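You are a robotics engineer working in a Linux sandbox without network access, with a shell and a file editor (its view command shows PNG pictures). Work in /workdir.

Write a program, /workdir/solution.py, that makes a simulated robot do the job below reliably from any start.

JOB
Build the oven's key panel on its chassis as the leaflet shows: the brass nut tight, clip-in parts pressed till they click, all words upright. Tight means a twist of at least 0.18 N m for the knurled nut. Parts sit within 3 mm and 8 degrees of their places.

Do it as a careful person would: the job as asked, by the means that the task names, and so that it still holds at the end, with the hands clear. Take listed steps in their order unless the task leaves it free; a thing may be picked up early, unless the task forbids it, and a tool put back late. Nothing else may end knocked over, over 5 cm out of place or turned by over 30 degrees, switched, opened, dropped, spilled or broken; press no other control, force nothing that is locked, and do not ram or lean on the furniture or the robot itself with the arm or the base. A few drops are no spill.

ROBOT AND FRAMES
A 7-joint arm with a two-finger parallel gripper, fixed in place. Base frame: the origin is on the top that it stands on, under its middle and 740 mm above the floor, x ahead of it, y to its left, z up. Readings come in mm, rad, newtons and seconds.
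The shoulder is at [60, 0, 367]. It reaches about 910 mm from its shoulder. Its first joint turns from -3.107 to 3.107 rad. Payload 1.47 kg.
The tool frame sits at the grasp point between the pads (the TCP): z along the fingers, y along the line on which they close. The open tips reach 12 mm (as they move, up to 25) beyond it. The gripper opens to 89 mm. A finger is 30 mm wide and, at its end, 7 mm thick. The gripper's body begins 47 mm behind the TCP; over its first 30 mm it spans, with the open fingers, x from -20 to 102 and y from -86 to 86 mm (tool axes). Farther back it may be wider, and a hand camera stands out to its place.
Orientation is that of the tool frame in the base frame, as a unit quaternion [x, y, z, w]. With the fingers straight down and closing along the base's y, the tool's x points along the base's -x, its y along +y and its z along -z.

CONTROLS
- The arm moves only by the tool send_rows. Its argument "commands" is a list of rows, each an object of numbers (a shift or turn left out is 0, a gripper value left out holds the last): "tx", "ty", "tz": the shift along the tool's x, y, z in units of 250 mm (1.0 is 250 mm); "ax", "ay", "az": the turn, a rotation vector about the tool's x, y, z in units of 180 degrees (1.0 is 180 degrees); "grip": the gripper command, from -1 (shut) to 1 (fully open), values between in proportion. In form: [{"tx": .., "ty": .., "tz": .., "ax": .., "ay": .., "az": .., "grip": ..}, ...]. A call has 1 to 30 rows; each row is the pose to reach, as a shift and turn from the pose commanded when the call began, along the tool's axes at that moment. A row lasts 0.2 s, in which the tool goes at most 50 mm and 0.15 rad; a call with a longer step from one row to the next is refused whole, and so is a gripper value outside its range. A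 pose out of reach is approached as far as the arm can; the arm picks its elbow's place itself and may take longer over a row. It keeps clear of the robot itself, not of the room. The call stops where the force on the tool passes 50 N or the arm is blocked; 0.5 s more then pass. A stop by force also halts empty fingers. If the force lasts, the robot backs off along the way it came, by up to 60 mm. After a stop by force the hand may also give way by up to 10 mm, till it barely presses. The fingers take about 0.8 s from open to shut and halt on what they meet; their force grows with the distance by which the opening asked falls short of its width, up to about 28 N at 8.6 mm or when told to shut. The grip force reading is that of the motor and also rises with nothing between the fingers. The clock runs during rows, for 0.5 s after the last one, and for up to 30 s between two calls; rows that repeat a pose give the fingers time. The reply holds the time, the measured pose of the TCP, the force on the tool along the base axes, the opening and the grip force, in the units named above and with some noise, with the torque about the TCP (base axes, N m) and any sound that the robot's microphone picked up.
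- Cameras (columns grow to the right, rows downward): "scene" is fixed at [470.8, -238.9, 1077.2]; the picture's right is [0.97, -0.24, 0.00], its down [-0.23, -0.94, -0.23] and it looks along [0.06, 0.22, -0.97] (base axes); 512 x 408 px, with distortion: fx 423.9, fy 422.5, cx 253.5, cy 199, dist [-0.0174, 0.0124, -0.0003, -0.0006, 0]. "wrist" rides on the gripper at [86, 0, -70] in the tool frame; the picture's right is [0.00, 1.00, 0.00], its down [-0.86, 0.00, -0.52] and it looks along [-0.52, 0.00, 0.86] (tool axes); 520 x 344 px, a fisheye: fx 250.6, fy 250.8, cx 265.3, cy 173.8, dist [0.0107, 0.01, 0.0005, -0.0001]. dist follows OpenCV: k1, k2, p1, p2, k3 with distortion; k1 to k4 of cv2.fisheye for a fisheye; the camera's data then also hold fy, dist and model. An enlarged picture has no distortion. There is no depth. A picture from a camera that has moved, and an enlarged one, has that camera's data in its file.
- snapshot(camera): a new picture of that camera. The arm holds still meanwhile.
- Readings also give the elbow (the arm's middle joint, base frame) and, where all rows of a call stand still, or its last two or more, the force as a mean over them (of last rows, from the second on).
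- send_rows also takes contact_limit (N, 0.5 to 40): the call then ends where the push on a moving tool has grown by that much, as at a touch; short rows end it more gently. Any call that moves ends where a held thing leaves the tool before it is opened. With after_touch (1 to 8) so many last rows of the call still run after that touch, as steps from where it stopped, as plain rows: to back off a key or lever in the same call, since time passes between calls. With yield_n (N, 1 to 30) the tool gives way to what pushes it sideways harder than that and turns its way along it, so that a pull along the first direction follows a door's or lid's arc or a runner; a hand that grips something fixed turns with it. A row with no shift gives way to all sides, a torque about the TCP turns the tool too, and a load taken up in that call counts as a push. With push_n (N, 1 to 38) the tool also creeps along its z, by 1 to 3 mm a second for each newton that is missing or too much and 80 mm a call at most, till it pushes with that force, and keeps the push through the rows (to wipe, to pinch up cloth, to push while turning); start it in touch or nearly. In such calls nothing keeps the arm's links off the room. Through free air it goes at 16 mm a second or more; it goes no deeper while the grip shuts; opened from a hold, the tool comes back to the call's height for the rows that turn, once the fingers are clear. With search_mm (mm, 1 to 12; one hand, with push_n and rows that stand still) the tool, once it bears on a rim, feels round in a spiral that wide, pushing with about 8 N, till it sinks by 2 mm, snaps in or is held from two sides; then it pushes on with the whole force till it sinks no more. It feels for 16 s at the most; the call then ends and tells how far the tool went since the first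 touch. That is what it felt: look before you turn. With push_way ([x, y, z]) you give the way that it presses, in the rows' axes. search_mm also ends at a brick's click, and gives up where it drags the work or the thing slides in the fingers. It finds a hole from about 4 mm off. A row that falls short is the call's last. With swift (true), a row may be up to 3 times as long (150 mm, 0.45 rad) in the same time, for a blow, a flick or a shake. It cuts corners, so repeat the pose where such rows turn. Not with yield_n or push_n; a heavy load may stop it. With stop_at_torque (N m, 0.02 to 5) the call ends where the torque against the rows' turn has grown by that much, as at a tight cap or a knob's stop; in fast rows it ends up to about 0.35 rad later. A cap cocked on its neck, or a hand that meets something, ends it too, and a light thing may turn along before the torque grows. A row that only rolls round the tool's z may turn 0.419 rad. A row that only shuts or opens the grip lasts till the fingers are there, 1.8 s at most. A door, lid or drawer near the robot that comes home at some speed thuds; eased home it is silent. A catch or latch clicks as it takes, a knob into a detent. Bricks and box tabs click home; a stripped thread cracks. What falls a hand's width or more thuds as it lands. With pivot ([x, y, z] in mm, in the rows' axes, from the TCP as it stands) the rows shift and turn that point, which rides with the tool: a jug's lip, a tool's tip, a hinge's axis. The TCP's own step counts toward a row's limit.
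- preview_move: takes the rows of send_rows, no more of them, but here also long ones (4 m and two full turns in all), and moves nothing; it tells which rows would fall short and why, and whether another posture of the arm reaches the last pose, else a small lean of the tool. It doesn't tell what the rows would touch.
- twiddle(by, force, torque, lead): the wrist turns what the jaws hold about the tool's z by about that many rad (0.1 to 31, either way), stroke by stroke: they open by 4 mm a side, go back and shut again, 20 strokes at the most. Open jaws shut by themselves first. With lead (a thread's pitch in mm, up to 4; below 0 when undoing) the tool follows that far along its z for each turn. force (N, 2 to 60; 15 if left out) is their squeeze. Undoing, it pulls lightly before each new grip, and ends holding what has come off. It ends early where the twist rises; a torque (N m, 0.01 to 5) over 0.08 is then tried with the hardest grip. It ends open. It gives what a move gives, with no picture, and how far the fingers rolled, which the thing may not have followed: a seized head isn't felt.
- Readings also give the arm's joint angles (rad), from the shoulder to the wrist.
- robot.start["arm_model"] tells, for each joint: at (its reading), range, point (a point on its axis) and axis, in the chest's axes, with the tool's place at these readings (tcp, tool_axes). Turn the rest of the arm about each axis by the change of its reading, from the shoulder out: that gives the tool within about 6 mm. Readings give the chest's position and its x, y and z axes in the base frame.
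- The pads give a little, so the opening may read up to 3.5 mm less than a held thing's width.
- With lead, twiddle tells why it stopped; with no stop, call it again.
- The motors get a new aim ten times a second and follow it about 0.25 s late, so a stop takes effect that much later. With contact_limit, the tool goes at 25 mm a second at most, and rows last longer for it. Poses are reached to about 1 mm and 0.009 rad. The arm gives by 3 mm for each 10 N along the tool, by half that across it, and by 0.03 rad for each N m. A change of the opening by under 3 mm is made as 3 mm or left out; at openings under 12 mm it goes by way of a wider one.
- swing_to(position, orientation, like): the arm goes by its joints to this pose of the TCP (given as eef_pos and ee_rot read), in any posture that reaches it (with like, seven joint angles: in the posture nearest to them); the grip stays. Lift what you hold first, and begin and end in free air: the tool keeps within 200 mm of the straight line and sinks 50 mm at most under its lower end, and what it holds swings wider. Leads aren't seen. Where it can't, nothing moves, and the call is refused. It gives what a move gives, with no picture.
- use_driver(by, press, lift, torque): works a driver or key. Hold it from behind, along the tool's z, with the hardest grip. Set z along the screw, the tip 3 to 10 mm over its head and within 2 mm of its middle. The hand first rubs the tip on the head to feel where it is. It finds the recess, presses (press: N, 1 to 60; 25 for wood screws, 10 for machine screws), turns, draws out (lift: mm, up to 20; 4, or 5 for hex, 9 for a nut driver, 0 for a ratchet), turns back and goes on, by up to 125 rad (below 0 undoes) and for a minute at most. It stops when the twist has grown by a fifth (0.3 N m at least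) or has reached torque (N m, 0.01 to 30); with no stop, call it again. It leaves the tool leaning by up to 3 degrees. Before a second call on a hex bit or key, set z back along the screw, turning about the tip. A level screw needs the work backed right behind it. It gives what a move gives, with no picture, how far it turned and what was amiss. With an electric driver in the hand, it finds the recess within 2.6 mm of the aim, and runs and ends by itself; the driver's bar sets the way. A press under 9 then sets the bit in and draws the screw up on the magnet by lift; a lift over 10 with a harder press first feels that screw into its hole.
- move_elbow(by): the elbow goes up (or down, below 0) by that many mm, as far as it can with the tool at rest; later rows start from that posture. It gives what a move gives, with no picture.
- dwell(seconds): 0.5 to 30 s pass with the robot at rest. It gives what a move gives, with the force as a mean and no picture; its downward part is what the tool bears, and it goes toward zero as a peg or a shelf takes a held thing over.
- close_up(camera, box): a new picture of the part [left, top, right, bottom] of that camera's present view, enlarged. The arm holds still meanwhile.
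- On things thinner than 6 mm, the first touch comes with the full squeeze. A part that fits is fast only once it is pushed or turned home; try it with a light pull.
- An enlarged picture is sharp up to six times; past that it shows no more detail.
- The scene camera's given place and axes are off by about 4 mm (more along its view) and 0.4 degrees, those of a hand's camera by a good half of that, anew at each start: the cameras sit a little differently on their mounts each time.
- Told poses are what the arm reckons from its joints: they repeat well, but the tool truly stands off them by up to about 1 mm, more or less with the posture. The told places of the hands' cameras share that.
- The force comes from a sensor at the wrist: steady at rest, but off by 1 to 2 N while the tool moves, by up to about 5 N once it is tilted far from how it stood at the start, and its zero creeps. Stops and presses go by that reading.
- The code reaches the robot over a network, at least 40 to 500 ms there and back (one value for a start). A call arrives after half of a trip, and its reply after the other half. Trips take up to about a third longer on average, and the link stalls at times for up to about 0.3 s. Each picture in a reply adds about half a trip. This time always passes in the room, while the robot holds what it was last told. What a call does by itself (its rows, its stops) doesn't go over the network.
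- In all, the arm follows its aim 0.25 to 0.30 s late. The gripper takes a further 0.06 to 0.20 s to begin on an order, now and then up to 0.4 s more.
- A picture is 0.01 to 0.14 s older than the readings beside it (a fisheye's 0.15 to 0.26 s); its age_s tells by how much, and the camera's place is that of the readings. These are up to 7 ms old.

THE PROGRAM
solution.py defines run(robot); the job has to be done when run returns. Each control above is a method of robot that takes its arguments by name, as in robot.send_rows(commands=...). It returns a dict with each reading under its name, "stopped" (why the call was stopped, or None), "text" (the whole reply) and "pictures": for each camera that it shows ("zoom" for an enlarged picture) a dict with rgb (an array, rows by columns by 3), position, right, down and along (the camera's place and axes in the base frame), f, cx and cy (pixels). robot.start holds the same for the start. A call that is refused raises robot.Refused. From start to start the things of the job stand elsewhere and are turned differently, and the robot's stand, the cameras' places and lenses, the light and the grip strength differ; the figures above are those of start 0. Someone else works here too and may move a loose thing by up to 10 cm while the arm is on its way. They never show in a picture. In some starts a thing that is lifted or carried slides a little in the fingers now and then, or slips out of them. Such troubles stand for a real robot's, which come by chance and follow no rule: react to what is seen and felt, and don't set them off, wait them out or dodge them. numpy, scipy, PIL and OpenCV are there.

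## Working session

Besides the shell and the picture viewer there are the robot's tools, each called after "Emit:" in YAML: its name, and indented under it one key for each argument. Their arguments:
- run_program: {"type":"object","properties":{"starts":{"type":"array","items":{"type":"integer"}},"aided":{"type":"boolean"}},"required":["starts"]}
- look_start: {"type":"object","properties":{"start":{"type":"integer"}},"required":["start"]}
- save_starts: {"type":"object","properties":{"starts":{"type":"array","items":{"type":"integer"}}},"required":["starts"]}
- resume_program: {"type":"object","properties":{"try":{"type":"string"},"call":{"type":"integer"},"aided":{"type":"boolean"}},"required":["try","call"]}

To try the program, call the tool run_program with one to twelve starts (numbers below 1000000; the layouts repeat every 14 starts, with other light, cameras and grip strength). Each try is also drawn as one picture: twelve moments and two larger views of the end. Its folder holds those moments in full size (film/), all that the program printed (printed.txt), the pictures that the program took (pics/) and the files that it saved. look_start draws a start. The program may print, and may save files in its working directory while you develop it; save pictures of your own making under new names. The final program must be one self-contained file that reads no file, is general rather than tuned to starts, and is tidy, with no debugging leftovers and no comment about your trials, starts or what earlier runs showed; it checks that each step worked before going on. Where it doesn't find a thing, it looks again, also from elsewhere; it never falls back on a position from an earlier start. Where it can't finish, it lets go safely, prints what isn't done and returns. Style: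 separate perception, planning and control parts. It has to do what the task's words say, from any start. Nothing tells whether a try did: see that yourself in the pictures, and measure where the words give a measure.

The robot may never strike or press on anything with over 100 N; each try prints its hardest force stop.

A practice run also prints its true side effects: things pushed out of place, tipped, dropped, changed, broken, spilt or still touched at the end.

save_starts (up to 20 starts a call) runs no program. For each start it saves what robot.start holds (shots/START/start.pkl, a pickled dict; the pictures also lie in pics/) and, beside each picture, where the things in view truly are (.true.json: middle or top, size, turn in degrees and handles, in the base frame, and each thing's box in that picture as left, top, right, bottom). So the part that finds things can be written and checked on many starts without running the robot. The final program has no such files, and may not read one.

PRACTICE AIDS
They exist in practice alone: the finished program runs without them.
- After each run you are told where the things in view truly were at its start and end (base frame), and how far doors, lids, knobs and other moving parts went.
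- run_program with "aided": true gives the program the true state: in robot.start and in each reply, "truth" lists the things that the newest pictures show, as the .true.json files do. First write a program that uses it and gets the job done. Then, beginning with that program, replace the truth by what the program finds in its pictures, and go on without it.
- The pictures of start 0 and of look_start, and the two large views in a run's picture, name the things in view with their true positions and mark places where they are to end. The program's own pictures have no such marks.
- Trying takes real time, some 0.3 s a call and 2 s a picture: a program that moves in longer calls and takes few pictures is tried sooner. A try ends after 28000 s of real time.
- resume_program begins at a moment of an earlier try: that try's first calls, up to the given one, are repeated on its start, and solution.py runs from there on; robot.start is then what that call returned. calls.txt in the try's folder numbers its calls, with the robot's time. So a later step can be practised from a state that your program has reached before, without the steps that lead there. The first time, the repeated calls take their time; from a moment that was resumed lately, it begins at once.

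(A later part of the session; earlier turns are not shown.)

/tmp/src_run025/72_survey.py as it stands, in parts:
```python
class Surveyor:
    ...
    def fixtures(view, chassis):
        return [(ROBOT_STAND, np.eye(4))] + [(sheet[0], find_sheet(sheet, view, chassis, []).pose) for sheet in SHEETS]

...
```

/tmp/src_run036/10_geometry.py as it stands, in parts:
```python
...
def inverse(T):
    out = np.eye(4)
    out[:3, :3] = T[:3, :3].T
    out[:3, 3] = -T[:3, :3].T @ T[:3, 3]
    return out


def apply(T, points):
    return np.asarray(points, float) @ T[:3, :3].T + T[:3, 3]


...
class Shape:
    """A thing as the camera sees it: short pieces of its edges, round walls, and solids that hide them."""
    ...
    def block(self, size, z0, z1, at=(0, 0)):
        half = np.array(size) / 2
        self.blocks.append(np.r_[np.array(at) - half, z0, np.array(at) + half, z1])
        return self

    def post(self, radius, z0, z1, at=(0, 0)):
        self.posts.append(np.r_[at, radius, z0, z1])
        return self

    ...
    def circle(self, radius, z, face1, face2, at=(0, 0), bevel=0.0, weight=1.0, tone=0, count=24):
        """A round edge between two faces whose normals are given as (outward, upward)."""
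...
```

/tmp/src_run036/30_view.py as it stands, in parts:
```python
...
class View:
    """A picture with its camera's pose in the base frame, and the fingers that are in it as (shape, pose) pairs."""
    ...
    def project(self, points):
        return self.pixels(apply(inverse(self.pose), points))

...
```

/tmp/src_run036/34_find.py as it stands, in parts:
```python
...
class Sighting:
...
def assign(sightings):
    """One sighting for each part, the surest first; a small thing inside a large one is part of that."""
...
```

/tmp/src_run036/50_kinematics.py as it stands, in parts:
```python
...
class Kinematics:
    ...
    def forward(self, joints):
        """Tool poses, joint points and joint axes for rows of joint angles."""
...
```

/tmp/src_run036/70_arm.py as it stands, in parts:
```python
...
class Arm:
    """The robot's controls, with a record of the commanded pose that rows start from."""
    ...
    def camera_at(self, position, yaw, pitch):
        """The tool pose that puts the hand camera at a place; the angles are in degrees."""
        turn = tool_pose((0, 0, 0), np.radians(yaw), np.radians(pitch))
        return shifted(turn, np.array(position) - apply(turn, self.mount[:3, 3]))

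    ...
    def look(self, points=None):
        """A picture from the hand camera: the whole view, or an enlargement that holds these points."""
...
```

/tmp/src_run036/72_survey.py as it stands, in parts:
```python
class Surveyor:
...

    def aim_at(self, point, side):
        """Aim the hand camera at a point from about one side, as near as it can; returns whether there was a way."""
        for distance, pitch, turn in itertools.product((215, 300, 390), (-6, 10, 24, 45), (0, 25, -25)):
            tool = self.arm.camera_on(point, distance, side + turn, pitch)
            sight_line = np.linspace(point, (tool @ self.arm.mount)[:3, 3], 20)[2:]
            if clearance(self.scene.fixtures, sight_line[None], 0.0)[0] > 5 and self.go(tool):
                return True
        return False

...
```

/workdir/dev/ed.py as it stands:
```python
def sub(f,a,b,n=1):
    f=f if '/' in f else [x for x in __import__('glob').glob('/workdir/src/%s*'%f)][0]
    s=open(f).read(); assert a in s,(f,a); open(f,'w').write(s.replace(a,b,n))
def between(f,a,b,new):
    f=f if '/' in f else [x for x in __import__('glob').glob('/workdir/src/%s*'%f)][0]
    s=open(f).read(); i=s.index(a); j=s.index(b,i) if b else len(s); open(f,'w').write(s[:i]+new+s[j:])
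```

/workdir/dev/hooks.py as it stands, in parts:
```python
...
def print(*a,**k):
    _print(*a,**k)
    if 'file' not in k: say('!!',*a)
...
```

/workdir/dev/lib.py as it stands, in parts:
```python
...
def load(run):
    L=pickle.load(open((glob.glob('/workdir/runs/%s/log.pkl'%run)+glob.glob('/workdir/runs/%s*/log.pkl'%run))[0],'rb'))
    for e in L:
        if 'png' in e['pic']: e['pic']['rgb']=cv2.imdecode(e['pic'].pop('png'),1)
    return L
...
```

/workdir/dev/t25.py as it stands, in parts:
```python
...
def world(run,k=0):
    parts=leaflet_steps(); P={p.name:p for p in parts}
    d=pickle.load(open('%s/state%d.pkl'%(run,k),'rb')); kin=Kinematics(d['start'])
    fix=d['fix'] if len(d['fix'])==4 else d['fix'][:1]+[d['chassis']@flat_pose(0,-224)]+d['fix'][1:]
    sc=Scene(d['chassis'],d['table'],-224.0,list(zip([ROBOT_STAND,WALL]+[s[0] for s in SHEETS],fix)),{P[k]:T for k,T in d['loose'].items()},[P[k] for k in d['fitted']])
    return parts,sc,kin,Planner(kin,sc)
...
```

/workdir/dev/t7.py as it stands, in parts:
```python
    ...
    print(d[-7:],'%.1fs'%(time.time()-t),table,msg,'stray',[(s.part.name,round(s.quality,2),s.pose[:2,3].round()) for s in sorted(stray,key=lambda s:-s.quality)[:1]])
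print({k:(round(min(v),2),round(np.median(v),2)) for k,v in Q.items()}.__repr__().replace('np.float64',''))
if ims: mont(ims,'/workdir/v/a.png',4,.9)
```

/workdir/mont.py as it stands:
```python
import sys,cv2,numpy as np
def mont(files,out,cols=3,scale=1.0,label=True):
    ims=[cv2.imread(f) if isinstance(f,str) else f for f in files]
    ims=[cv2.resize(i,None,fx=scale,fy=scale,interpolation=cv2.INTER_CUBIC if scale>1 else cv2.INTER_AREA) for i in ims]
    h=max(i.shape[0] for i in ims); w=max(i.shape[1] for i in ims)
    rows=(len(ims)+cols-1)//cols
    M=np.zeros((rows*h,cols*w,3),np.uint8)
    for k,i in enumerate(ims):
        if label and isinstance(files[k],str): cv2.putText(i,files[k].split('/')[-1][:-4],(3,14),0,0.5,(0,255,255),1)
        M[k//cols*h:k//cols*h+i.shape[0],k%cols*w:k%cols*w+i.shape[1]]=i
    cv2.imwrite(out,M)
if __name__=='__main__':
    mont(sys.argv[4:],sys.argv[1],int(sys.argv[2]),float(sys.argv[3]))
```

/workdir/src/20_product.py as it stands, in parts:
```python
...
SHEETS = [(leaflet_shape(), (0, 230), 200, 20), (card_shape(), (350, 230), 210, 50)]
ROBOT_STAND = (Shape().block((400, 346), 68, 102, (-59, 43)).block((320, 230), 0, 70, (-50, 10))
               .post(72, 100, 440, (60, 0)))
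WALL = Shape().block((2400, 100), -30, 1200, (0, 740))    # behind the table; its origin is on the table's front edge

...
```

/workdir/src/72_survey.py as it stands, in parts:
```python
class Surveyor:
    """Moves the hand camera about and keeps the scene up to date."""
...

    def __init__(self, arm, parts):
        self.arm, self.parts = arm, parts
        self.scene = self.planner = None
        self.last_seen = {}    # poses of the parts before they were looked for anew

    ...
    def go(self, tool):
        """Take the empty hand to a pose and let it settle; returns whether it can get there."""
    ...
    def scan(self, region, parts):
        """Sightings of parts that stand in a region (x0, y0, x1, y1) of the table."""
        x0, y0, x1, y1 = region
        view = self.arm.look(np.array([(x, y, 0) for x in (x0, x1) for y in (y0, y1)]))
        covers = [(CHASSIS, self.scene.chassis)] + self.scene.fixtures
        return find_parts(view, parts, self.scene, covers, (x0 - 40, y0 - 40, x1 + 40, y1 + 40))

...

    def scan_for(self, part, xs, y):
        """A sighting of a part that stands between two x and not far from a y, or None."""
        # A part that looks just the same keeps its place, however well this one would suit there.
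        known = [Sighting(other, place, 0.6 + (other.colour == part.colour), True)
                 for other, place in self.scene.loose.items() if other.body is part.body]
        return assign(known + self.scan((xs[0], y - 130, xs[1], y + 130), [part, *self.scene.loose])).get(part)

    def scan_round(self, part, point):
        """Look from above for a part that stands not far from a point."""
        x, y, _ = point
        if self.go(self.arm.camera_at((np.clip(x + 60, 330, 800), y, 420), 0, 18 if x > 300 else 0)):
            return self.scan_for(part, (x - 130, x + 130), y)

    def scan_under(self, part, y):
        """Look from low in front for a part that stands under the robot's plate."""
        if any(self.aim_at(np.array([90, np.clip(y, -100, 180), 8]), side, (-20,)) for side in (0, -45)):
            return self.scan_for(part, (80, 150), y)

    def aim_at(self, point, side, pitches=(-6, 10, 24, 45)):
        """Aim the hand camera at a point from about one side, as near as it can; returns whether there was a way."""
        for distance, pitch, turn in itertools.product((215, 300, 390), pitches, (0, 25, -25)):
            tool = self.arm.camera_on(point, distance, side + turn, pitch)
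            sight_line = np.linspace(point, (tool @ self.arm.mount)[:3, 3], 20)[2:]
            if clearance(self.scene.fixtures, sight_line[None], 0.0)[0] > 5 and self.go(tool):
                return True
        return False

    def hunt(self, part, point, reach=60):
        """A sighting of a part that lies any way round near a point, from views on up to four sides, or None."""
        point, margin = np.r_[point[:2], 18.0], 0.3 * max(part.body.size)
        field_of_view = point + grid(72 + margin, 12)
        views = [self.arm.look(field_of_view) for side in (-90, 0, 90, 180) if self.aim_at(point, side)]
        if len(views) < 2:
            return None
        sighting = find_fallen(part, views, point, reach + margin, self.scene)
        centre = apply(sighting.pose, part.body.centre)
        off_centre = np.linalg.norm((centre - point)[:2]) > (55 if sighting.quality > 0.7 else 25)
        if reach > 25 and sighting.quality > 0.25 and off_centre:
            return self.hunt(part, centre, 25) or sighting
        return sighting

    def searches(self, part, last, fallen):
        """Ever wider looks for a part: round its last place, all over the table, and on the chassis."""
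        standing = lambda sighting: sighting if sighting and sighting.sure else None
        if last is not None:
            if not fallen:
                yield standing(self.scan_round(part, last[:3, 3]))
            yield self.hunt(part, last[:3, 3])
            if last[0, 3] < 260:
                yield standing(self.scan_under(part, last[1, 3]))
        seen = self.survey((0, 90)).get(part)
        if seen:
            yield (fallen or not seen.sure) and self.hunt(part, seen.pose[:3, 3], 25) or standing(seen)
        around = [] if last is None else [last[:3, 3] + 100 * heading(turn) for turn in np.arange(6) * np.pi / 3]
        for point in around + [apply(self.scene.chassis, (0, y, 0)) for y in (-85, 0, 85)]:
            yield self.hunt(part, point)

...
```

View /workdir/v/a.png

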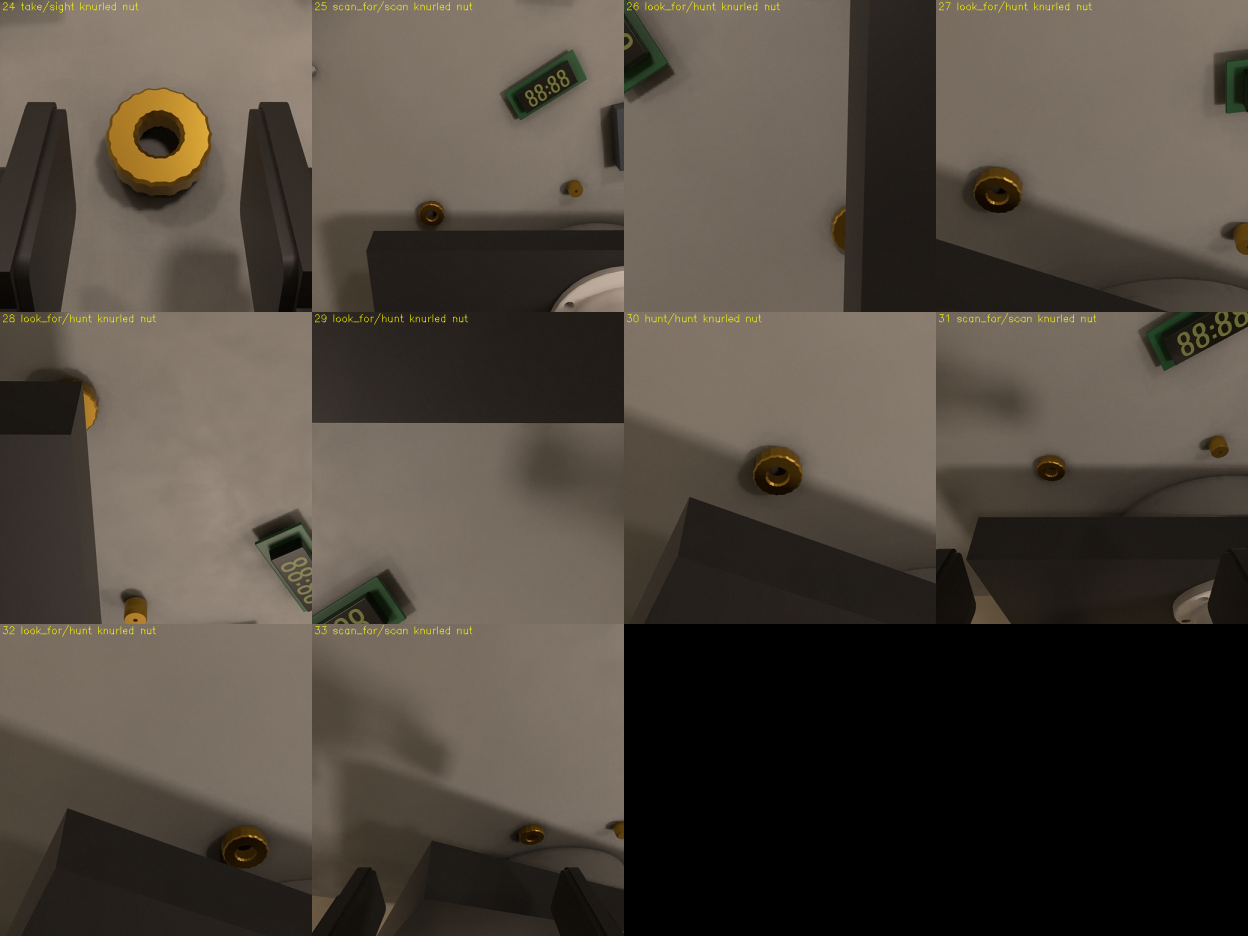

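```bash
cd /workdir && cat > /tmp/q.py <<'EOF'
exec(open('/workdir/dev/lib.py').read())
ims=[]
for run,ks in (('039_start96',(25,27,31,33)),('038_start96',(399,)),('038_start108',(49,))):
    L=load(run)
    for k in ks:
        e=L[k]; v=View(e['pic'],e['corr']); im=np.clip(v.rgb[:,:,::-1]*2.0,0,255).astype('u1').copy()
        a=np.linspace(-1.6,1.6,65)
        for R,z,c in ((110,0,(0,255,0)),(120,0,(0,0,255))):
            P=np.c_[R*np.cos(a),R*np.sin(a),0*a+z]; P=P[apply(inverse(v.pose),P)[:,2]>10]
            for p in v.project(P): cv2.circle(im,(int(p[0]),int(p[1])),1,c,-1)
        ims.append(im)
mont(ims,'v/a.png',3,0.9)
EOF
export OMP_NUM_THREADS=1; python3 /tmp/q.py
```

```text
(no output)
```

View /workdir/v/a.png

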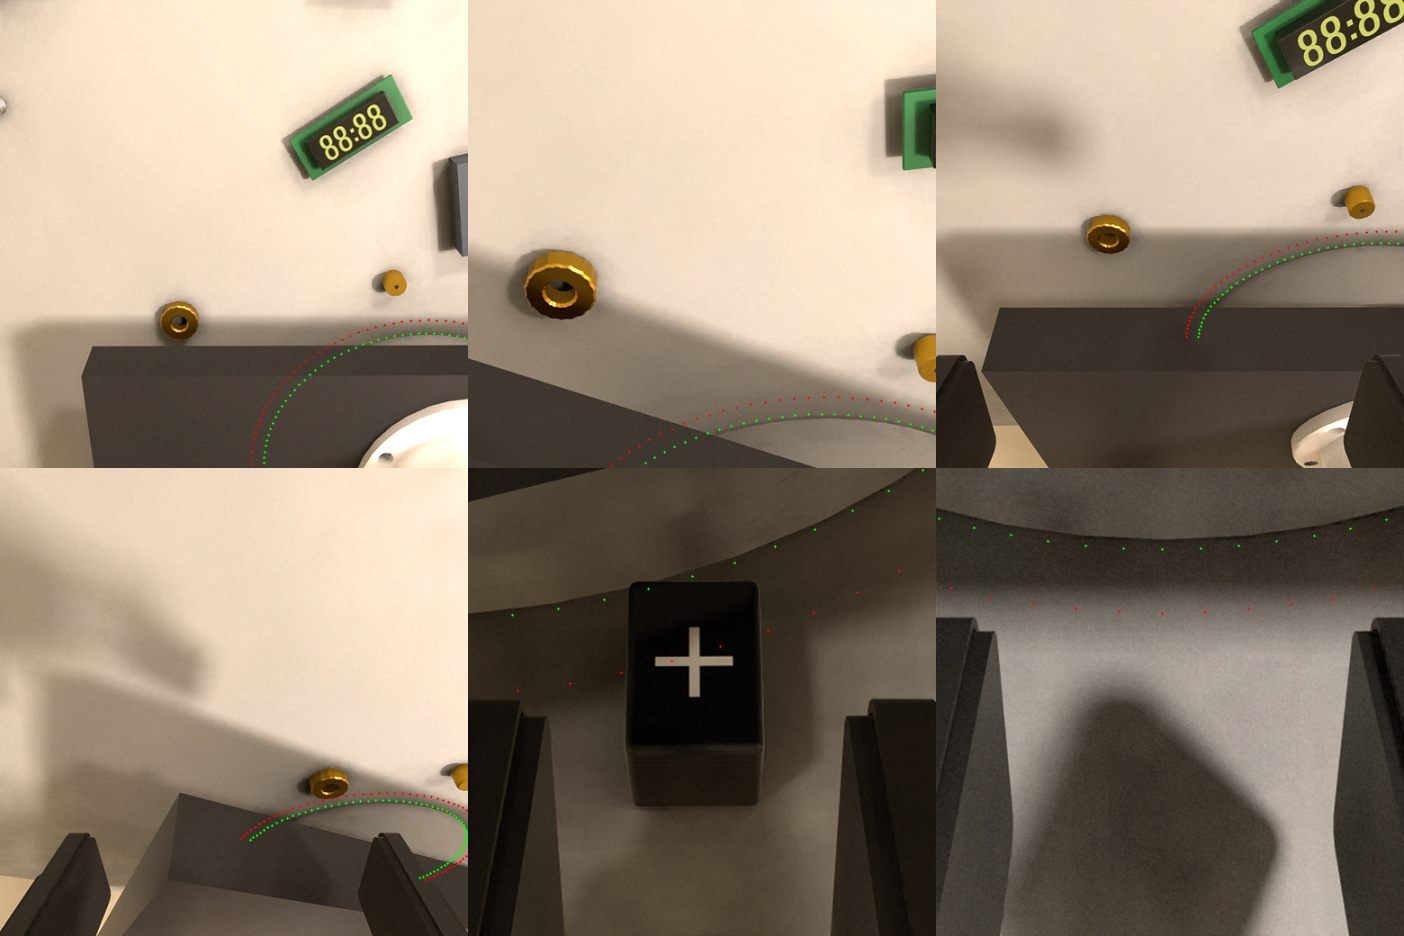

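```bash
cd /workdir && sed -n 110,261p src/10_geometry.py; grep -n "boxes" src/*.py
```

```text
        half = np.array(size) / 2
        self.blocks.append(np.r_[np.array(at) - half, z0, np.array(at) + half, z1])
        return self

    def post(self, radius, z0, z1, at=(0, 0)):
        self.posts.append(np.r_[at, radius, z0, z1])
        return self

    def box(self, size, z0, z1, at=(0, 0), solid=True, **look):
        self.rim(size, z1, 1, at, **look).rim(size, z0, -1, at, **look)
        if z1 - z0 > 3.5:
            for sx, sy in itertools.product((-1, 1), (-1, 1)):
                corner = np.array(at) + np.array(size) * (sx, sy) / 2
                self.edge(np.r_[corner, z0], np.r_[corner, z1], (sx, 0, 0), (0, sy, 0), **look)
        return self.block(size, z0, z1, at) if solid else self

    def collar(self, outer, inner, z0, z1, at=(0, 0), **look):
        """A rectangular wall round an opening."""
        self.box(outer, z0, z1, at, solid=False, **look)
        self.rim(inner, z1, 1, at, True, **look).rim(inner, z0, -1, at, True, **look)
        for axis, side in itertools.product((0, 1), (-1, 1)):
            size, shift = list(outer), np.zeros(2)
            size[axis] = (outer[axis] - inner[axis]) / 2
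            shift[axis] = side * (outer[axis] + inner[axis]) / 4
            self.block(size, z0, z1, np.array(at) + shift)
        return self

    def circle(self, radius, z, face1, face2, at=(0, 0), bevel=0.0, weight=1.0, tone=0, count=24):
        """A round edge between two faces whose normals are given as (outward, upward)."""
        for angle in np.arange(count) * 2 * np.pi / count:
            out = heading(angle)
            faces = [unit(out * face[0] + UP * face[1]) for face in (face1, face2)]
            self.pieces.append(np.r_[np.r_[at, z] + out * radius, np.cross(UP, out), faces[0], faces[1],
                                     min(2.4 / count, 0.1) * radius, bevel, weight, tone])
        return self

    def turned(self, profile, at=(0, 0), **look):
        """A turned body; its profile of (radius, z) runs from the underside over the outside to the top."""
        profile = np.array(profile, float)
        steps = np.diff(profile, axis=0)
        faces = unit(np.c_[steps[:, 1], -steps[:, 0]])
        for (radius, z), face1, face2 in zip(profile[1:-1], faces[:-1], faces[1:]):
            if face1[0] * face2[1] - face1[1] * face2[0] > 0.05:
                self.circle(radius, z, face1, face2, at, **look)
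        for (r0, z0), (r1, z1) in zip(profile[:-1], profile[1:]):
            if abs(r1 - r0) < 1e-6 and z1 - z0 > 2:
                self.post(r0, z0, z1, at)
                self.walls.append(np.r_[at, r0, z0, z1, look.get("weight", 1.0), look.get("tone", 0)])
        return self

    def add(self, other, at):
        """Take in another shape, shifted to a place."""
        x, y, z = at
        self.pieces += [np.r_[piece[:3] + at, piece[3:]] for piece in other.pieces]
        self.walls += [wall + (x, y, 0, z, z, 0, 0) for wall in other.walls]
        self.blocks += [block + (x, y, z, x, y, z) for block in other.blocks]
        self.posts += [post + (x, y, 0, z, z) for post in other.posts]
        return self

    @cached_property
    def boxes(self):
        """The lowest and the highest corner of the box round each solid."""
        round_posts = [(x - r, y - r, z0, x + r, y + r, z1) for x, y, r, z0, z1 in self.posts]
        return np.reshape(self.blocks + round_posts, (-1, 2, 3))

    @cached_property
    def bounds(self):
        return self.boxes[:, 0].min(0), self.boxes[:, 1].max(0)

    def gap(self, points):
        """The distance of each point from the nearest solid; below zero inside one."""
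        outside = [np.maximum(block[:3] - points, points - block[3:]) for block in self.blocks]
        outside += [np.c_[np.hypot(*(points[:, :2] - (x, y)).T) - radius,
                          np.maximum(z0 - points[:, 2], points[:, 2] - z1)]
                    for x, y, radius, z0, z1 in self.posts]
        gaps = [np.linalg.norm(np.maximum(out, 0), axis=1) + np.minimum(out.max(1), 0) for out in outside]
        return np.min(gaps, axis=0)

    def skin(self, step):
        """Points all over the faces of the blocks."""
        points = []
        for block in self.blocks:
            lines = [np.linspace(low, high, int((high - low) / step) + 2) for low, high in zip(block[:3], block[3:])]
            filled = np.stack(np.meshgrid(*lines), -1).reshape(-1, 3)
            points.append(filled[((filled == block[:3]) | (filled == block[3:])).any(1)])
        return np.concatenate(points)

    def hides(self, points, eye, margin=-0.15):
        """Which points a solid, grown by margin, hides from the eye."""
        ray = eye - points
        ray = np.where(np.abs(ray) < 1e-9, 1e-9, ray)

        def crosses(blocks):
            t0 = (blocks[None, :, :3] - margin - points[:, None]) / ray[:, None]
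            t1 = (blocks[None, :, 3:] + margin - points[:, None]) / ray[:, None]
            enter, leave = np.minimum(t0, t1).max(2), np.maximum(t0, t1).min(2)
            return ((enter < leave) & (leave > 0) & (enter < 1)).any(1)

        hidden = np.zeros(len(points), bool)
        if not (self.blocks or self.posts) or not crosses(np.concatenate(self.bounds)[None]).any():
            return hidden
        if self.blocks:
            hidden |= crosses(np.array(self.blocks))
        for x, y, radius, z0, z1 in self.posts:
            t0, t1 = (z0 - margin - points[:, 2]) / ray[:, 2], (z1 + margin - points[:, 2]) / ray[:, 2]
            first, last = np.maximum(np.minimum(t0, t1), 0), np.minimum(np.maximum(t0, t1), 1)
            offset = points[:, :2] - (x, y)
            nearest = np.clip(-(offset * ray[:, :2]).sum(1) / (ray[:, :2] ** 2).sum(1), first, last)
            passes = np.linalg.norm(offset + ray[:, :2] * nearest[:, None], axis=1)
            hidden |= (first < last) & (passes < radius + margin)
        return hidden

    def seen_from(self, eye, cull=True):
        """The edge pieces as seen from the eye (in the shape's frame); hidden ones get no weight or are left out."""
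        rows = list(self.pieces)
        for x, y, radius, z0, z1, weight, tone in self.walls:
            towards = np.arctan2(eye[1] - y, eye[0] - x)
            spread = np.arccos(min(radius / max(np.hypot(eye[0] - x, eye[1] - y), 1e-6), 1.0))
            count = max(1, int(round((z1 - z0) / 3)))
            for side, k in itertools.product((-1, 1), range(count)):
                out = heading(towards + side * spread)
                along = np.cross(UP, out)
                rows.append(np.r_[np.r_[x, y, z0 + (z1 - z0) * (k + 0.5) / count] + out * radius, UP, unit(out + along),
                                  unit(out - along), 0.4 * (z1 - z0) / count, 0.0, weight * (spread > 0.9), tone])
        rows = np.array(rows)
        points, tangent, face1, face2 = (rows[:, k:k + 3] for k in (0, 3, 6, 9))
        half, bevel, weight, tone = rows[:, 12:].T
        view = unit(eye - points)
        facing = np.c_[(face1 * view).sum(1), (face2 * view).sum(1)]
        outline = facing.min(1) < 0.0
        out = unit(np.cross(tangent, view))
        out *= np.where(((face1 + face2) * out).sum(1) < 0, -1.0, 1.0)[:, None]
        weight = weight * np.where(outline, 1.0, np.where(facing.min(1) < 0.15, 0.5, 0.3))
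        weight = weight * (facing.max(1) > 0.15) * (np.abs((tangent * view).sum(1)) < 0.93)
        weight = weight * ~self.hides(points, eye)
        points = points + bevel[:, None] * (np.where(outline[:, None], out, unit(face1 + face2)) - face1 - face2)
        edges = Edges(points, tangent * half[:, None], out, weight, tone * outline, outline)
        return edges.pick(weight > 0) if cull else edges


@dataclass
class Edges:
    points: np.ndarray
    span: np.ndarray
    out: np.ndarray
    weight: np.ndarray
    tone: np.ndarray
    outline: np.ndarray

    def pick(self, which):
        return Edges(*(values[which] for values in vars(self).values()))

src/10_geometry.py:170:    def boxes(self):
src/10_geometry.py:177:        return self.boxes[:, 0].min(0), self.boxes[:, 1].max(0)
src/34_find.py:53:    for low, high in shape.boxes:
```

```bash
cd /workdir && python3 - <<'EOF'
exec(open('dev/ed.py').read())
sub('20','''ROBOT_STAND = (Shape().block((400, 346), 68, 102, (-59, 43)).block((320, 230), 0, 70, (-50, 10))
               .post(72, 100, 440, (60, 0)))
''','''# The robot's own stand: a round foot, a plate that overhangs it, and the arm's column.
ROBOT_STAND = Shape().post(110, 0, 70).block((400, 346), 68, 102, (-59, 43)).post(72, 100, 440, (60, 0))
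''')
between('72','    def scan_for(self','    def aim_at','''    def scan_round(self, part, point):
        """A sighting of a part that stands on the table not far from a point, or None."""
        x, y, _ = point
        if not self.go(self.arm.camera_at((np.clip(x + 60, 330, 800), y, 420), 0, 18 if x > 300 else 0)):
            return None
        # Another part that looks just the same keeps its place, however well this one would suit there.
        known = [Sighting(other, place, 0.6 + (other.colour == part.colour), True)
                 for other, place in self.scene.loose.items() if other.body is part.body]
        return assign(known + self.scan((x - 130, y - 130, x + 130, y + 130), [part, *self.scene.loose])).get(part)

''')
sub('72','def aim_at(self, point, side, pitches=(-6, 10, 24, 45)):','def aim_at(self, point, side):')
sub('72','(215, 300, 390), pitches, (0, 25, -25)','(215, 300, 390), (-6, 10, 24, 45, -20), (0, 25, -25)')
sub('72','''            if last[0, 3] < 260:
                yield standing(self.scan_under(part, last[1, 3]))
''','')
sub('72','''        views = [self.arm.look(field_of_view) for side in (-90, 0, 90, 180) if self.aim_at(point, side)]
''','''        views = [self.arm.look(field_of_view) for side in (-90, 0, 90, 180) if self.aim_at(point, side)]
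        if len(views) < 3:
            views += [self.arm.look(field_of_view) for side in (-45, 45) if self.aim_at(point, side)]
''')
sub('72','''from views on up to four sides, or None."""
        point, margin = np.r_[point[:2], 18.0], 0.3 * max(part.body.size)
''','''from views on several sides, or None."""
        point, margin = np.array([max(point[0], self.NEAREST), point[1], 18.0]), 0.3 * max(part.body.size)
''')
sub('72','''
    def __init__(self, arm, parts):''','''    NEAREST = 105.0    # the least x that can be aimed at under the robot's plate

    def __init__(self, arm, parts):''')
EOF
sed -i '/scan_under/d' dev/e18.py
cat > /tmp/q.py <<'EOF'
import sys; sys.argv=sys.argv[:1]; __name__='x'
exec(open('/workdir/dev/t25.py').read())
for run in ('033_start103','033_start95','033_start108'):
    run='/workdir/runs/'+run
    parts,sc,kin,pl=world(run); d=pickle.load(open(run+'/state0.pkl','rb'))
    class R: start=d['start']
    arm=Arm(R); sv=Surveyor(arm,parts); sv.scene,sv.planner=sc,pl; arm.rest=lambda:0; arm.look=lambda *a:0; print(run[-3:])
    sv.travel=lambda j: row.append((kin.forward(j[None])[0][0]@arm.mount)[:3,3].round().astype(int).tolist())
    find_fallen=lambda part,*a: Sighting(part,np.eye(4),0,True)
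    for x,y in [(105,y) for y in (-110,-60,0,60,110,160,200)]+[(125,0),(125,170)]:
        row=[]; t=time.time(); sv.hunt(parts[0],np.array([x,y,0])); print('  ',x,y,row,'%.0fs'%(time.time()-t))
for run in sorted(glob.glob('/workdir/runs/033_*')):
    parts,sc,kin,pl=world(run); print(run[-3:],[(p.name,*T[:2,3].round()) for p,T in sc.loose.items() if T[0,3]<260 and 40<T[1,3]<270], sc.fixtures[2][1][:2,3].round())
EOF
export OMP_NUM_THREADS=1; python3 /tmp/q.py | sed 's/np.float64//g'; awk 'length>120' src/*.py; diff /tmp/src_run036/72_survey.py src/72_survey.py
```

```text
103
   105 -110 [[175, -262, 153], [338, -110, 207], [-170, -238, 263]] 0s
   105 -60 [[338, -60, 207], [270, -225, 207], [320, 154, 263]] 0s
   105 0 [[408, 0, 263], [319, -215, 263], [320, 214, 263]] 0s
   105 60 [[338, 60, 207], [319, -155, 263], [270, 225, 207]] 0s
   105 110 [[338, 110, 207], [319, -105, 263], [270, 275, 207]] 0s
   105 160 [[338, 160, 207], [105, 393, 207], [319, -55, 263], [324, 239, 207]] 0s
   105 200 [[272, 200, 153], [105, 367, 153], [-106, 299, 207]] 0s
   125 0 [[253, -275, 263], [358, 0, 207], [253, 275, 263]] 0s
   125 170 [[292, 170, 153], [196, 321, 153], [344, 90, 207], [182, 327, 153]] 0s
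t95
   105 -110 [[176, -262, 153], [339, -110, 206], [-170, -239, 263]] 0s
   105 -60 [[339, -60, 206], [270, -225, 206], [390, 44, 263]] 0s
   105 0 [[409, 0, 263], [320, -214, 263], [390, 104, 263]] 0s
   105 60 [[409, 60, 263], [320, -154, 263]] 0s
   105 110 [[380, -18, 263], [320, -104, 263]] 0s
   105 160 [[320, -54, 263]] 0s
   105 200 [[320, -14, 263]] 0s
   125 0 [[254, -275, 263], [359, 0, 206], [290, -165, 206], [344, 80, 206]] 0s
   125 170 [[292, 4, 329]] 0s
108
   105 -110 [[338, -110, 207], [-170, -238, 263], [324, -190, 207], [320, 104, 263]] 0s
   105 -60 [[338, -60, 206], [324, -140, 206], [320, 154, 263]] 0s
   105 0 [[408, 0, 263], [319, -215, 263], [320, 214, 263]] 0s
   105 60 [[338, 60, 206], [319, -155, 263], [270, 225, 206]] 0s
   105 110 [[338, 110, 207], [319, -105, 263], [270, 275, 207]] 0s
   105 160 [[338, 160, 207], [105, 393, 207], [319, -55, 263], [223, 278, 153]] 0s
   105 200 [[272, 200, 153], [105, 367, 153], [-106, 299, 207]] 0s
   125 0 [[253, -275, 263], [358, 0, 206], [253, 275, 263]] 0s
   125 170 [[292, 170, 153], [196, 322, 153], [344, 90, 207], [243, 288, 153]] 0s
100 [('switch board', (241.0), (166.0))] [450. 311.]
101 [('display cover', (157.0), (259.0)), ('switch board', (162.0), (120.0))] [433. 361.]
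102 [('switch board', (176.0), (184.0))] [505. 245.]
103 [('switch board', (252.0), (98.0)), ('display board', (180.0), (236.0))] [462. 239.]
104 [('display cover', (189.0), (180.0)), ('right spring', (174.0), (49.0))] [423. 327.]
108 [('blue cap', (218.0), (109.0)), ('orange cap', (220.0), (232.0)), ('timer knob', (150.0), (252.0)), ('purple cap', (235.0), (184.0)), ('START key', (173.0), (198.0))] [634. -63.]
t93 [('right spring', (215.0), (212.0))] [522. 351.]
t95 [] [421.  50.]
t96 [('display board', (247.0), (65.0))] [496. 361.]
t97 [('display cover', (251.0), (230.0))] [553. 291.]
t98 [] [506. 227.]
t99 [('OPEN key', (231.0), (95.0)), ('switch board', (184.0), (195.0)), ('beeper', (247.0), (173.0))] [454. 337.]
7a8
>     NEAREST = 105.0    # the least x that can be aimed at under the robot's plate
119c120,121
<         known = [Sighting(other, place, 0.6, True)
---
>         # Another part that looks just the same keeps its place, however well this one would suit there.
>         known = [Sighting(other, place, 0.6 + (other.colour == part.colour), True)
125c127
<         for distance, pitch, turn in itertools.product((215, 300, 390), (-6, 10, 24, 45), (0, 25, -25)):
---
>         for distance, pitch, turn in itertools.product((215, 300, 390), (-6, 10, 24, 45, -20), (0, 25, -25)):
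133,134c135,136
<         """A sighting of a part that lies any way round near a point, from views on up to four sides, or None."""
<         point, margin = np.r_[point[:2], 18.0], 0.3 * max(part.body.size)
---
>         """A sighting of a part that lies any way round near a point, from views on several sides, or None."""
>         point, margin = np.array([max(point[0], self.NEAREST), point[1], 18.0]), 0.3 * max(part.body.size)
136a139,140
>         if len(views) < 3:
>             views += [self.arm.look(field_of_view) for side in (-45, 45) if self.aim_at(point, side)]
```

```bash
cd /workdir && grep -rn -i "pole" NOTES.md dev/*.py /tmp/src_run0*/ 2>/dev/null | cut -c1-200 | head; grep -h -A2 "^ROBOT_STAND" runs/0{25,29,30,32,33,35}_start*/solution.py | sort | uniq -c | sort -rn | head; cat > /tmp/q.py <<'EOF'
exec(open('/workdir/dev/lib.py').read())
ims=[]
for s in (0,24):
    d=pickle.load(open('/workdir/shots/%d/start.pkl'%s,'rb'))
    ims.append(cv2.resize(np.asarray(d['pictures']['scene']['rgb'])[:,:,::-1],(640,510)))
ims.append(cv2.resize(cv2.imread('/workdir/runs/037_start117/film/03_178s.png'),(640,510)))
ims.append(cv2.resize(cv2.imread('/workdir/runs/038_start108/film/'+sorted(__import__('os').listdir('/workdir/runs/038_start108/film'))[0]),(640,510)))
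mont(ims,'v/a.png',2,1)
EOF
python3 /tmp/q.py
```

```text
NOTES.md:29:- 25 Dec 15:30: added twists for all bodies, web_holds (frame), far posture (j5 kept), WALL + pole (run 029 start 1: wrist met the wall in a forced pitched hold). fixtures order: stand, wa
     51 ROBOT_STAND = (Shape().block((400, 346), 68, 102, (-59, 43)).block((320, 230), 0, 70, (-50, 10))
     50 --
     33 WALL = Shape().block((2400, 100), -30, 1200, (0, 740))    # behind the table; its origin is on the table's front edge
     30                .post(72, 100, 440, (60, 0)))
     21                .post(72, 100, 440, (60, 0)).post(30, 100, 1000, (-105, 170)))
     18 
```

View /workdir/v/a.png

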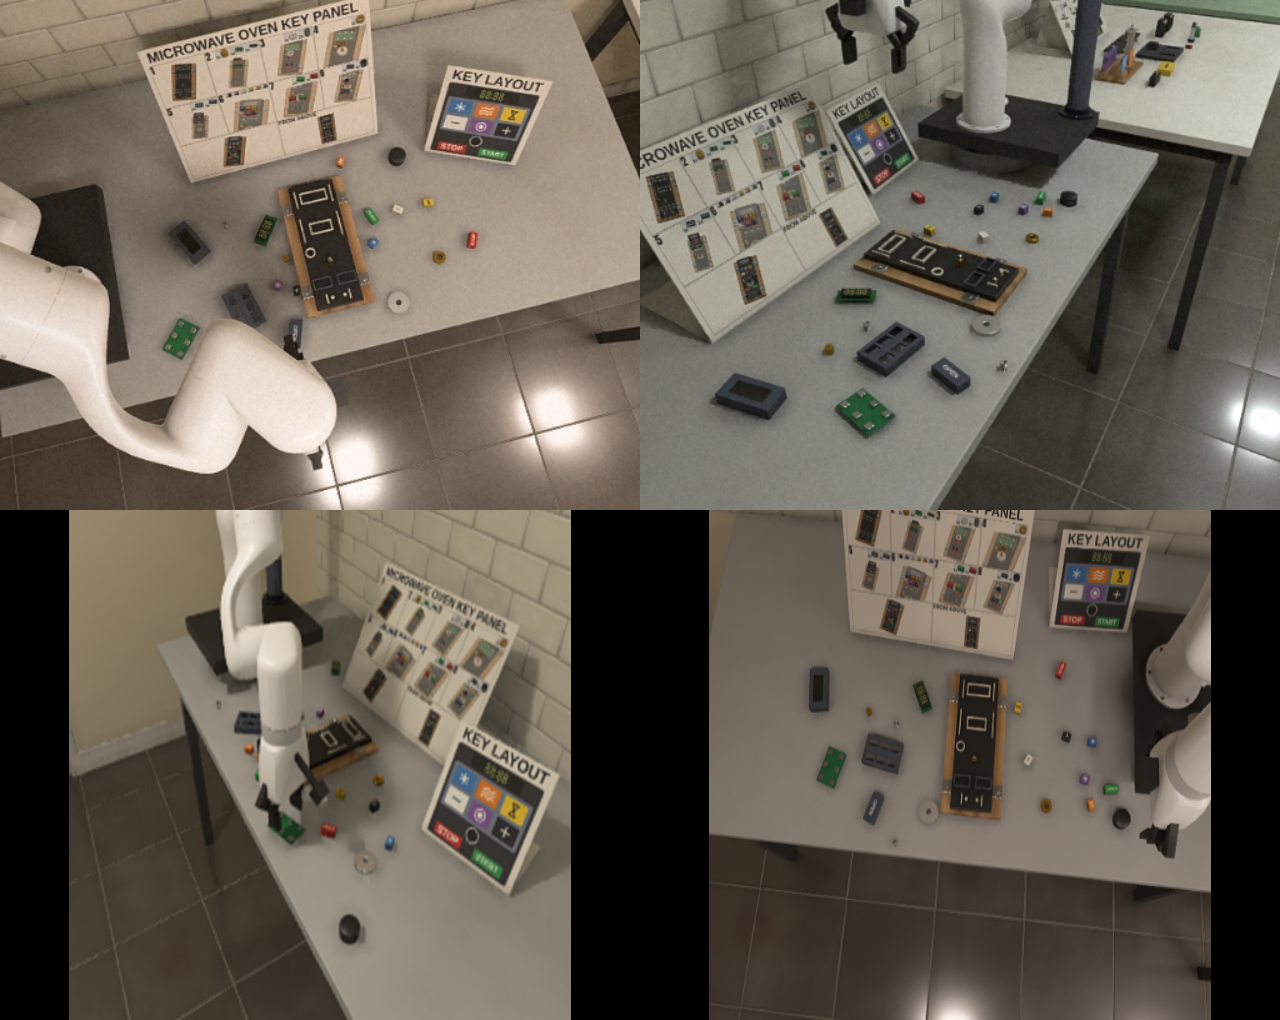

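```bash
cd /workdir; ls src; wc -l src/*.py; cat src/72*.py
```

```text
00_head.py
10_geometry.py
20_product.py
30_view.py
32_fit.py
34_find.py
36_track.py
38_fallen.py
39_scene.py
50_kinematics.py
52_plan.py
70_arm.py
72_survey.py
74_fit.py
    16 src/00_head.py
   261 src/10_geometry.py
   297 src/20_product.py
   102 src/30_view.py
   119 src/32_fit.py
   205 src/34_find.py
    42 src/36_track.py
   157 src/38_fallen.py
    53 src/39_scene.py
    80 src/50_kinematics.py
   420 src/52_plan.py
   151 src/70_arm.py
   178 src/72_survey.py
   366 src/74_fit.py
  2447 total


class Surveyor:
    """Moves the hand camera about and keeps the scene up to date."""

    # The table is looked over in strips: the camera's x, the hand's pitch in degrees, and the strip's first and last x.
    STRIPS = ((330, 0, 60, 340), (420, 15, 270, 550), (640, 15, 480, 760), (800, 20, 690, 970))
    NEAREST = 105.0    # the least x that can be aimed at under the robot's plate

    def __init__(self, arm, parts):
        self.arm, self.parts = arm, parts
        self.scene = self.planner = None
        self.last_seen = {}    # poses of the parts before they were looked for anew

    @property
    def wanted(self):
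        return [part for part in self.parts if not self.scene or part not in self.scene.fitted]

    def travel(self, joints, held=None, hold=None):
        """Swing to joint angles by a way that is clear of all that is known."""
        load = apply(inverse(hold), held.body.skin()) if held else ()
        way = self.planner.route(self.arm.joints, joints, self.arm.opening, self.scene.things(held), load)
        if way is None:
            raise Setback("no clear way was found")
        for stop in way:
            self.arm.swing(stop)

    def approach(self, tool, held=None, hold=None):
        """Swing to the standoff of a tool pose."""
        (joints,), (posture,) = self.planner.reachable([tool])
        if posture < 0:
            raise Setback("the place is out of reach")
        self.travel(joints, held, hold)

    def go(self, tool):
        """Take the empty hand to a pose and let it settle; returns whether it can get there."""
        joints, within = self.arm.kinematics.solve(tool)
        cramped = self.planner and self.planner.arm_room(joints, self.arm.opening, self.scene.things())[0] < 8
        if not within[0] or cramped:
            return False
        self.travel(joints[0]) if self.planner else self.arm.swing(joints[0])
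        self.arm.rest()
        return True

    def find_bench(self):
        """Find the chassis from high above, calibrate the hand camera on it, and find the two sheets behind it."""
        arm = self.arm
        arm.move(shifted(arm.aim, 80 * UP), opening=FULL_OPENING)
        for x, y in ((600, -20), (560, 180), (560, -220), (700, 0)):
            if self.go(arm.camera_at((x, y, 480), 0, 12)):
                overview = arm.look()
                chassis = find_chassis(CHASSIS, overview)
                if chassis.score * chassis.seen > 0.35:
                    break
        else:
            raise Impasse("the chassis was not found")
        edge = table_edge(overview, chassis.pose)
        self.scene = Scene(chassis.pose, table_colour(overview, chassis.pose), edge,
                           [(ROBOT_STAND, np.eye(4)), (WALL, chassis.pose @ flat_pose(0, edge))])
        self.planner = Planner(arm.kinematics, self.scene)
        results = [self.calibrate()]
        while results[-1][1].score < 0.65 and len(results) < 3:
            results.append(self.calibrate(25 * len(results)))
        arm.correction, fit = max(results, key=lambda result: result[1].score)
        self.scene.chassis = fit.pose
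        self.scene.fixtures += self.find_sheets()

    def calibrate(self, turn=0):
        """The hand camera's correction and the fit of the chassis, from close views on several sides of it."""
        chassis, views = self.scene.chassis, []
        for yaw, y in ((90, 50), (150, 0), (0, 90), (-90, -60), (0, -90)):
            if self.go(chassis @ tool_pose((0, y, 90), np.radians(yaw - turn))):
                corners = [(x, np.clip(y + by, -135, 135), 0) for x in (-50, 50) for by in (-70, 70)]
                views.append(self.arm.look(apply(chassis, corners)))
        if len(views) < 2:
            raise Impasse("the chassis can't be seen from close by")
        return fit_mount(CHASSIS, views, levelled(fit_mount(CHASSIS, views, chassis)[1].pose))

    def find_sheets(self):
        """The shape and the pose of each sheet; they are looked at from further places while one is in doubt."""
        chassis, best = self.scene.chassis, {}
        for x in (100, -60, 230):
            if self.go(self.arm.camera_at(apply(chassis, (x, 60, 425)), np.degrees(yaw_of(chassis)) + 90, 35)):
                view = self.arm.look()
                for sheet in SHEETS:
                    new = find_sheet(sheet, view, chassis)
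                    best[sheet[0]] = max(best.get(sheet[0], new), new, key=lambda fit: fit.score)
                if all(fit.score > 0.62 for fit in best.values()):
                    break
        return [(shape, fit.pose) for shape, fit in best.items()]

    def scan(self, region, parts):
        """Sightings of parts that stand in a region (x0, y0, x1, y1) of the table."""
        x0, y0, x1, y1 = region
        view = self.arm.look(np.array([(x, y, 0) for x in (x0, x1) for y in (y0, y1)]))
        covers = [(CHASSIS, self.scene.chassis)] + self.scene.fixtures
        return find_parts(view, parts, self.scene, covers, (x0 - 40, y0 - 40, x1 + 40, y1 + 40))

    def survey(self, asides=(0, 90, -90)):
        """Look the whole table over for the parts that are not fitted; again from the sides while one is in doubt."""
        wanted, y, sightings = self.wanted, self.scene.chassis[1, 3], []
        self.arm.move(opening=FULL_OPENING)
        for aside in asides:
            for camera_x, pitch, x0, x1 in self.STRIPS:
                if self.go(self.arm.camera_at((camera_x, y + aside, 450), 0, pitch)):
                    sightings += self.scan((x0, y - 270, x1, y + 30), wanted)
                    sightings += self.scan((x0, y - 10, x1, y + 290), wanted)
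            found = assign(sightings)
            if all(part in found and found[part].sure for part in wanted):
                break
        self.last_seen.update(self.scene.loose)
        self.scene.loose = {part: sighting.pose for part, sighting in found.items()}
        return found

    def scan_round(self, part, point):
        """A sighting of a part that stands on the table not far from a point, or None."""
        x, y, _ = point
        if not self.go(self.arm.camera_at((np.clip(x + 60, 330, 800), y, 420), 0, 18 if x > 300 else 0)):
            return None
        # Another part that looks just the same keeps its place, however well this one would suit there.
        known = [Sighting(other, place, 0.6 + (other.colour == part.colour), True)
                 for other, place in self.scene.loose.items() if other.body is part.body]
        return assign(known + self.scan((x - 130, y - 130, x + 130, y + 130), [part, *self.scene.loose])).get(part)

    def aim_at(self, point, side):
        """Aim the hand camera at a point from about one side, as near as it can; returns whether there was a way."""
        for distance, pitch, turn in itertools.product((215, 300, 390), (-6, 10, 24, 45, -20), (0, 25, -25)):
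            tool = self.arm.camera_on(point, distance, side + turn, pitch)
            sight_line = np.linspace(point, (tool @ self.arm.mount)[:3, 3], 20)[2:]
            if clearance(self.scene.fixtures, sight_line[None], 0.0)[0] > 5 and self.go(tool):
                return True
        return False

    def hunt(self, part, point, reach=60):
        """A sighting of a part that lies any way round near a point, from views on several sides, or None."""
        point, margin = np.array([max(point[0], self.NEAREST), point[1], 18.0]), 0.3 * max(part.body.size)
        field_of_view = point + grid(72 + margin, 12)
        views = [self.arm.look(field_of_view) for side in (-90, 0, 90, 180) if self.aim_at(point, side)]
        if len(views) < 3:
            views += [self.arm.look(field_of_view) for side in (-45, 45) if self.aim_at(point, side)]
        if len(views) < 2:
            return None
        sighting = find_fallen(part, views, point, reach + margin, self.scene)
        centre = apply(sighting.pose, part.body.centre)
        off_centre = np.linalg.norm((centre - point)[:2]) > (55 if sighting.quality > 0.7 else 25)
        if reach > 25 and sighting.quality > 0.25 and off_centre:
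            return self.hunt(part, centre, 25) or sighting
        return sighting

    def searches(self, part, last, fallen):
        """Ever wider looks for a part: round its last place, all over the table, and on the chassis."""
        standing = lambda sighting: sighting if sighting and sighting.sure else None
        if last is not None:
            if not fallen:
                yield standing(self.scan_round(part, last[:3, 3]))
            yield self.hunt(part, last[:3, 3])
        seen = self.survey((0, 90)).get(part)
        if seen:
            yield (fallen or not seen.sure) and self.hunt(part, seen.pose[:3, 3], 25) or standing(seen)
        around = [] if last is None else [last[:3, 3] + 100 * heading(turn) for turn in np.arange(6) * np.pi / 3]
        for point in around + [apply(self.scene.chassis, (0, y, 0)) for y in (-85, 0, 85)]:
            yield self.hunt(part, point)

    def look_for(self, part, fallen):
        """Find a part again that is not where it was; returns whether its print was read."""
        last = self.last_seen[part] = self.scene.loose.pop(part, self.last_seen.get(part))
        best = None
        self.arm.move(opening=FULL_OPENING)
        for sighting in self.searches(part, last, fallen):
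            best = sighting if sighting and (not best or sighting.quality > best.quality) else best
            if best and best.quality > 0.5:
                break
        if not best or best.quality < 0.33:
            raise Impasse(f"the {part.name} was not found")
        # The nut's two ends look alike: it is taken to lie the way round that it was left.
        other_way = part.joint == "thread" and last is not None and last[:3, 2] @ best.pose[:3, 2] < -0.5
        self.scene.loose[part] = best.pose @ part.body.flip if other_way else best.pose
        return best.legible
```

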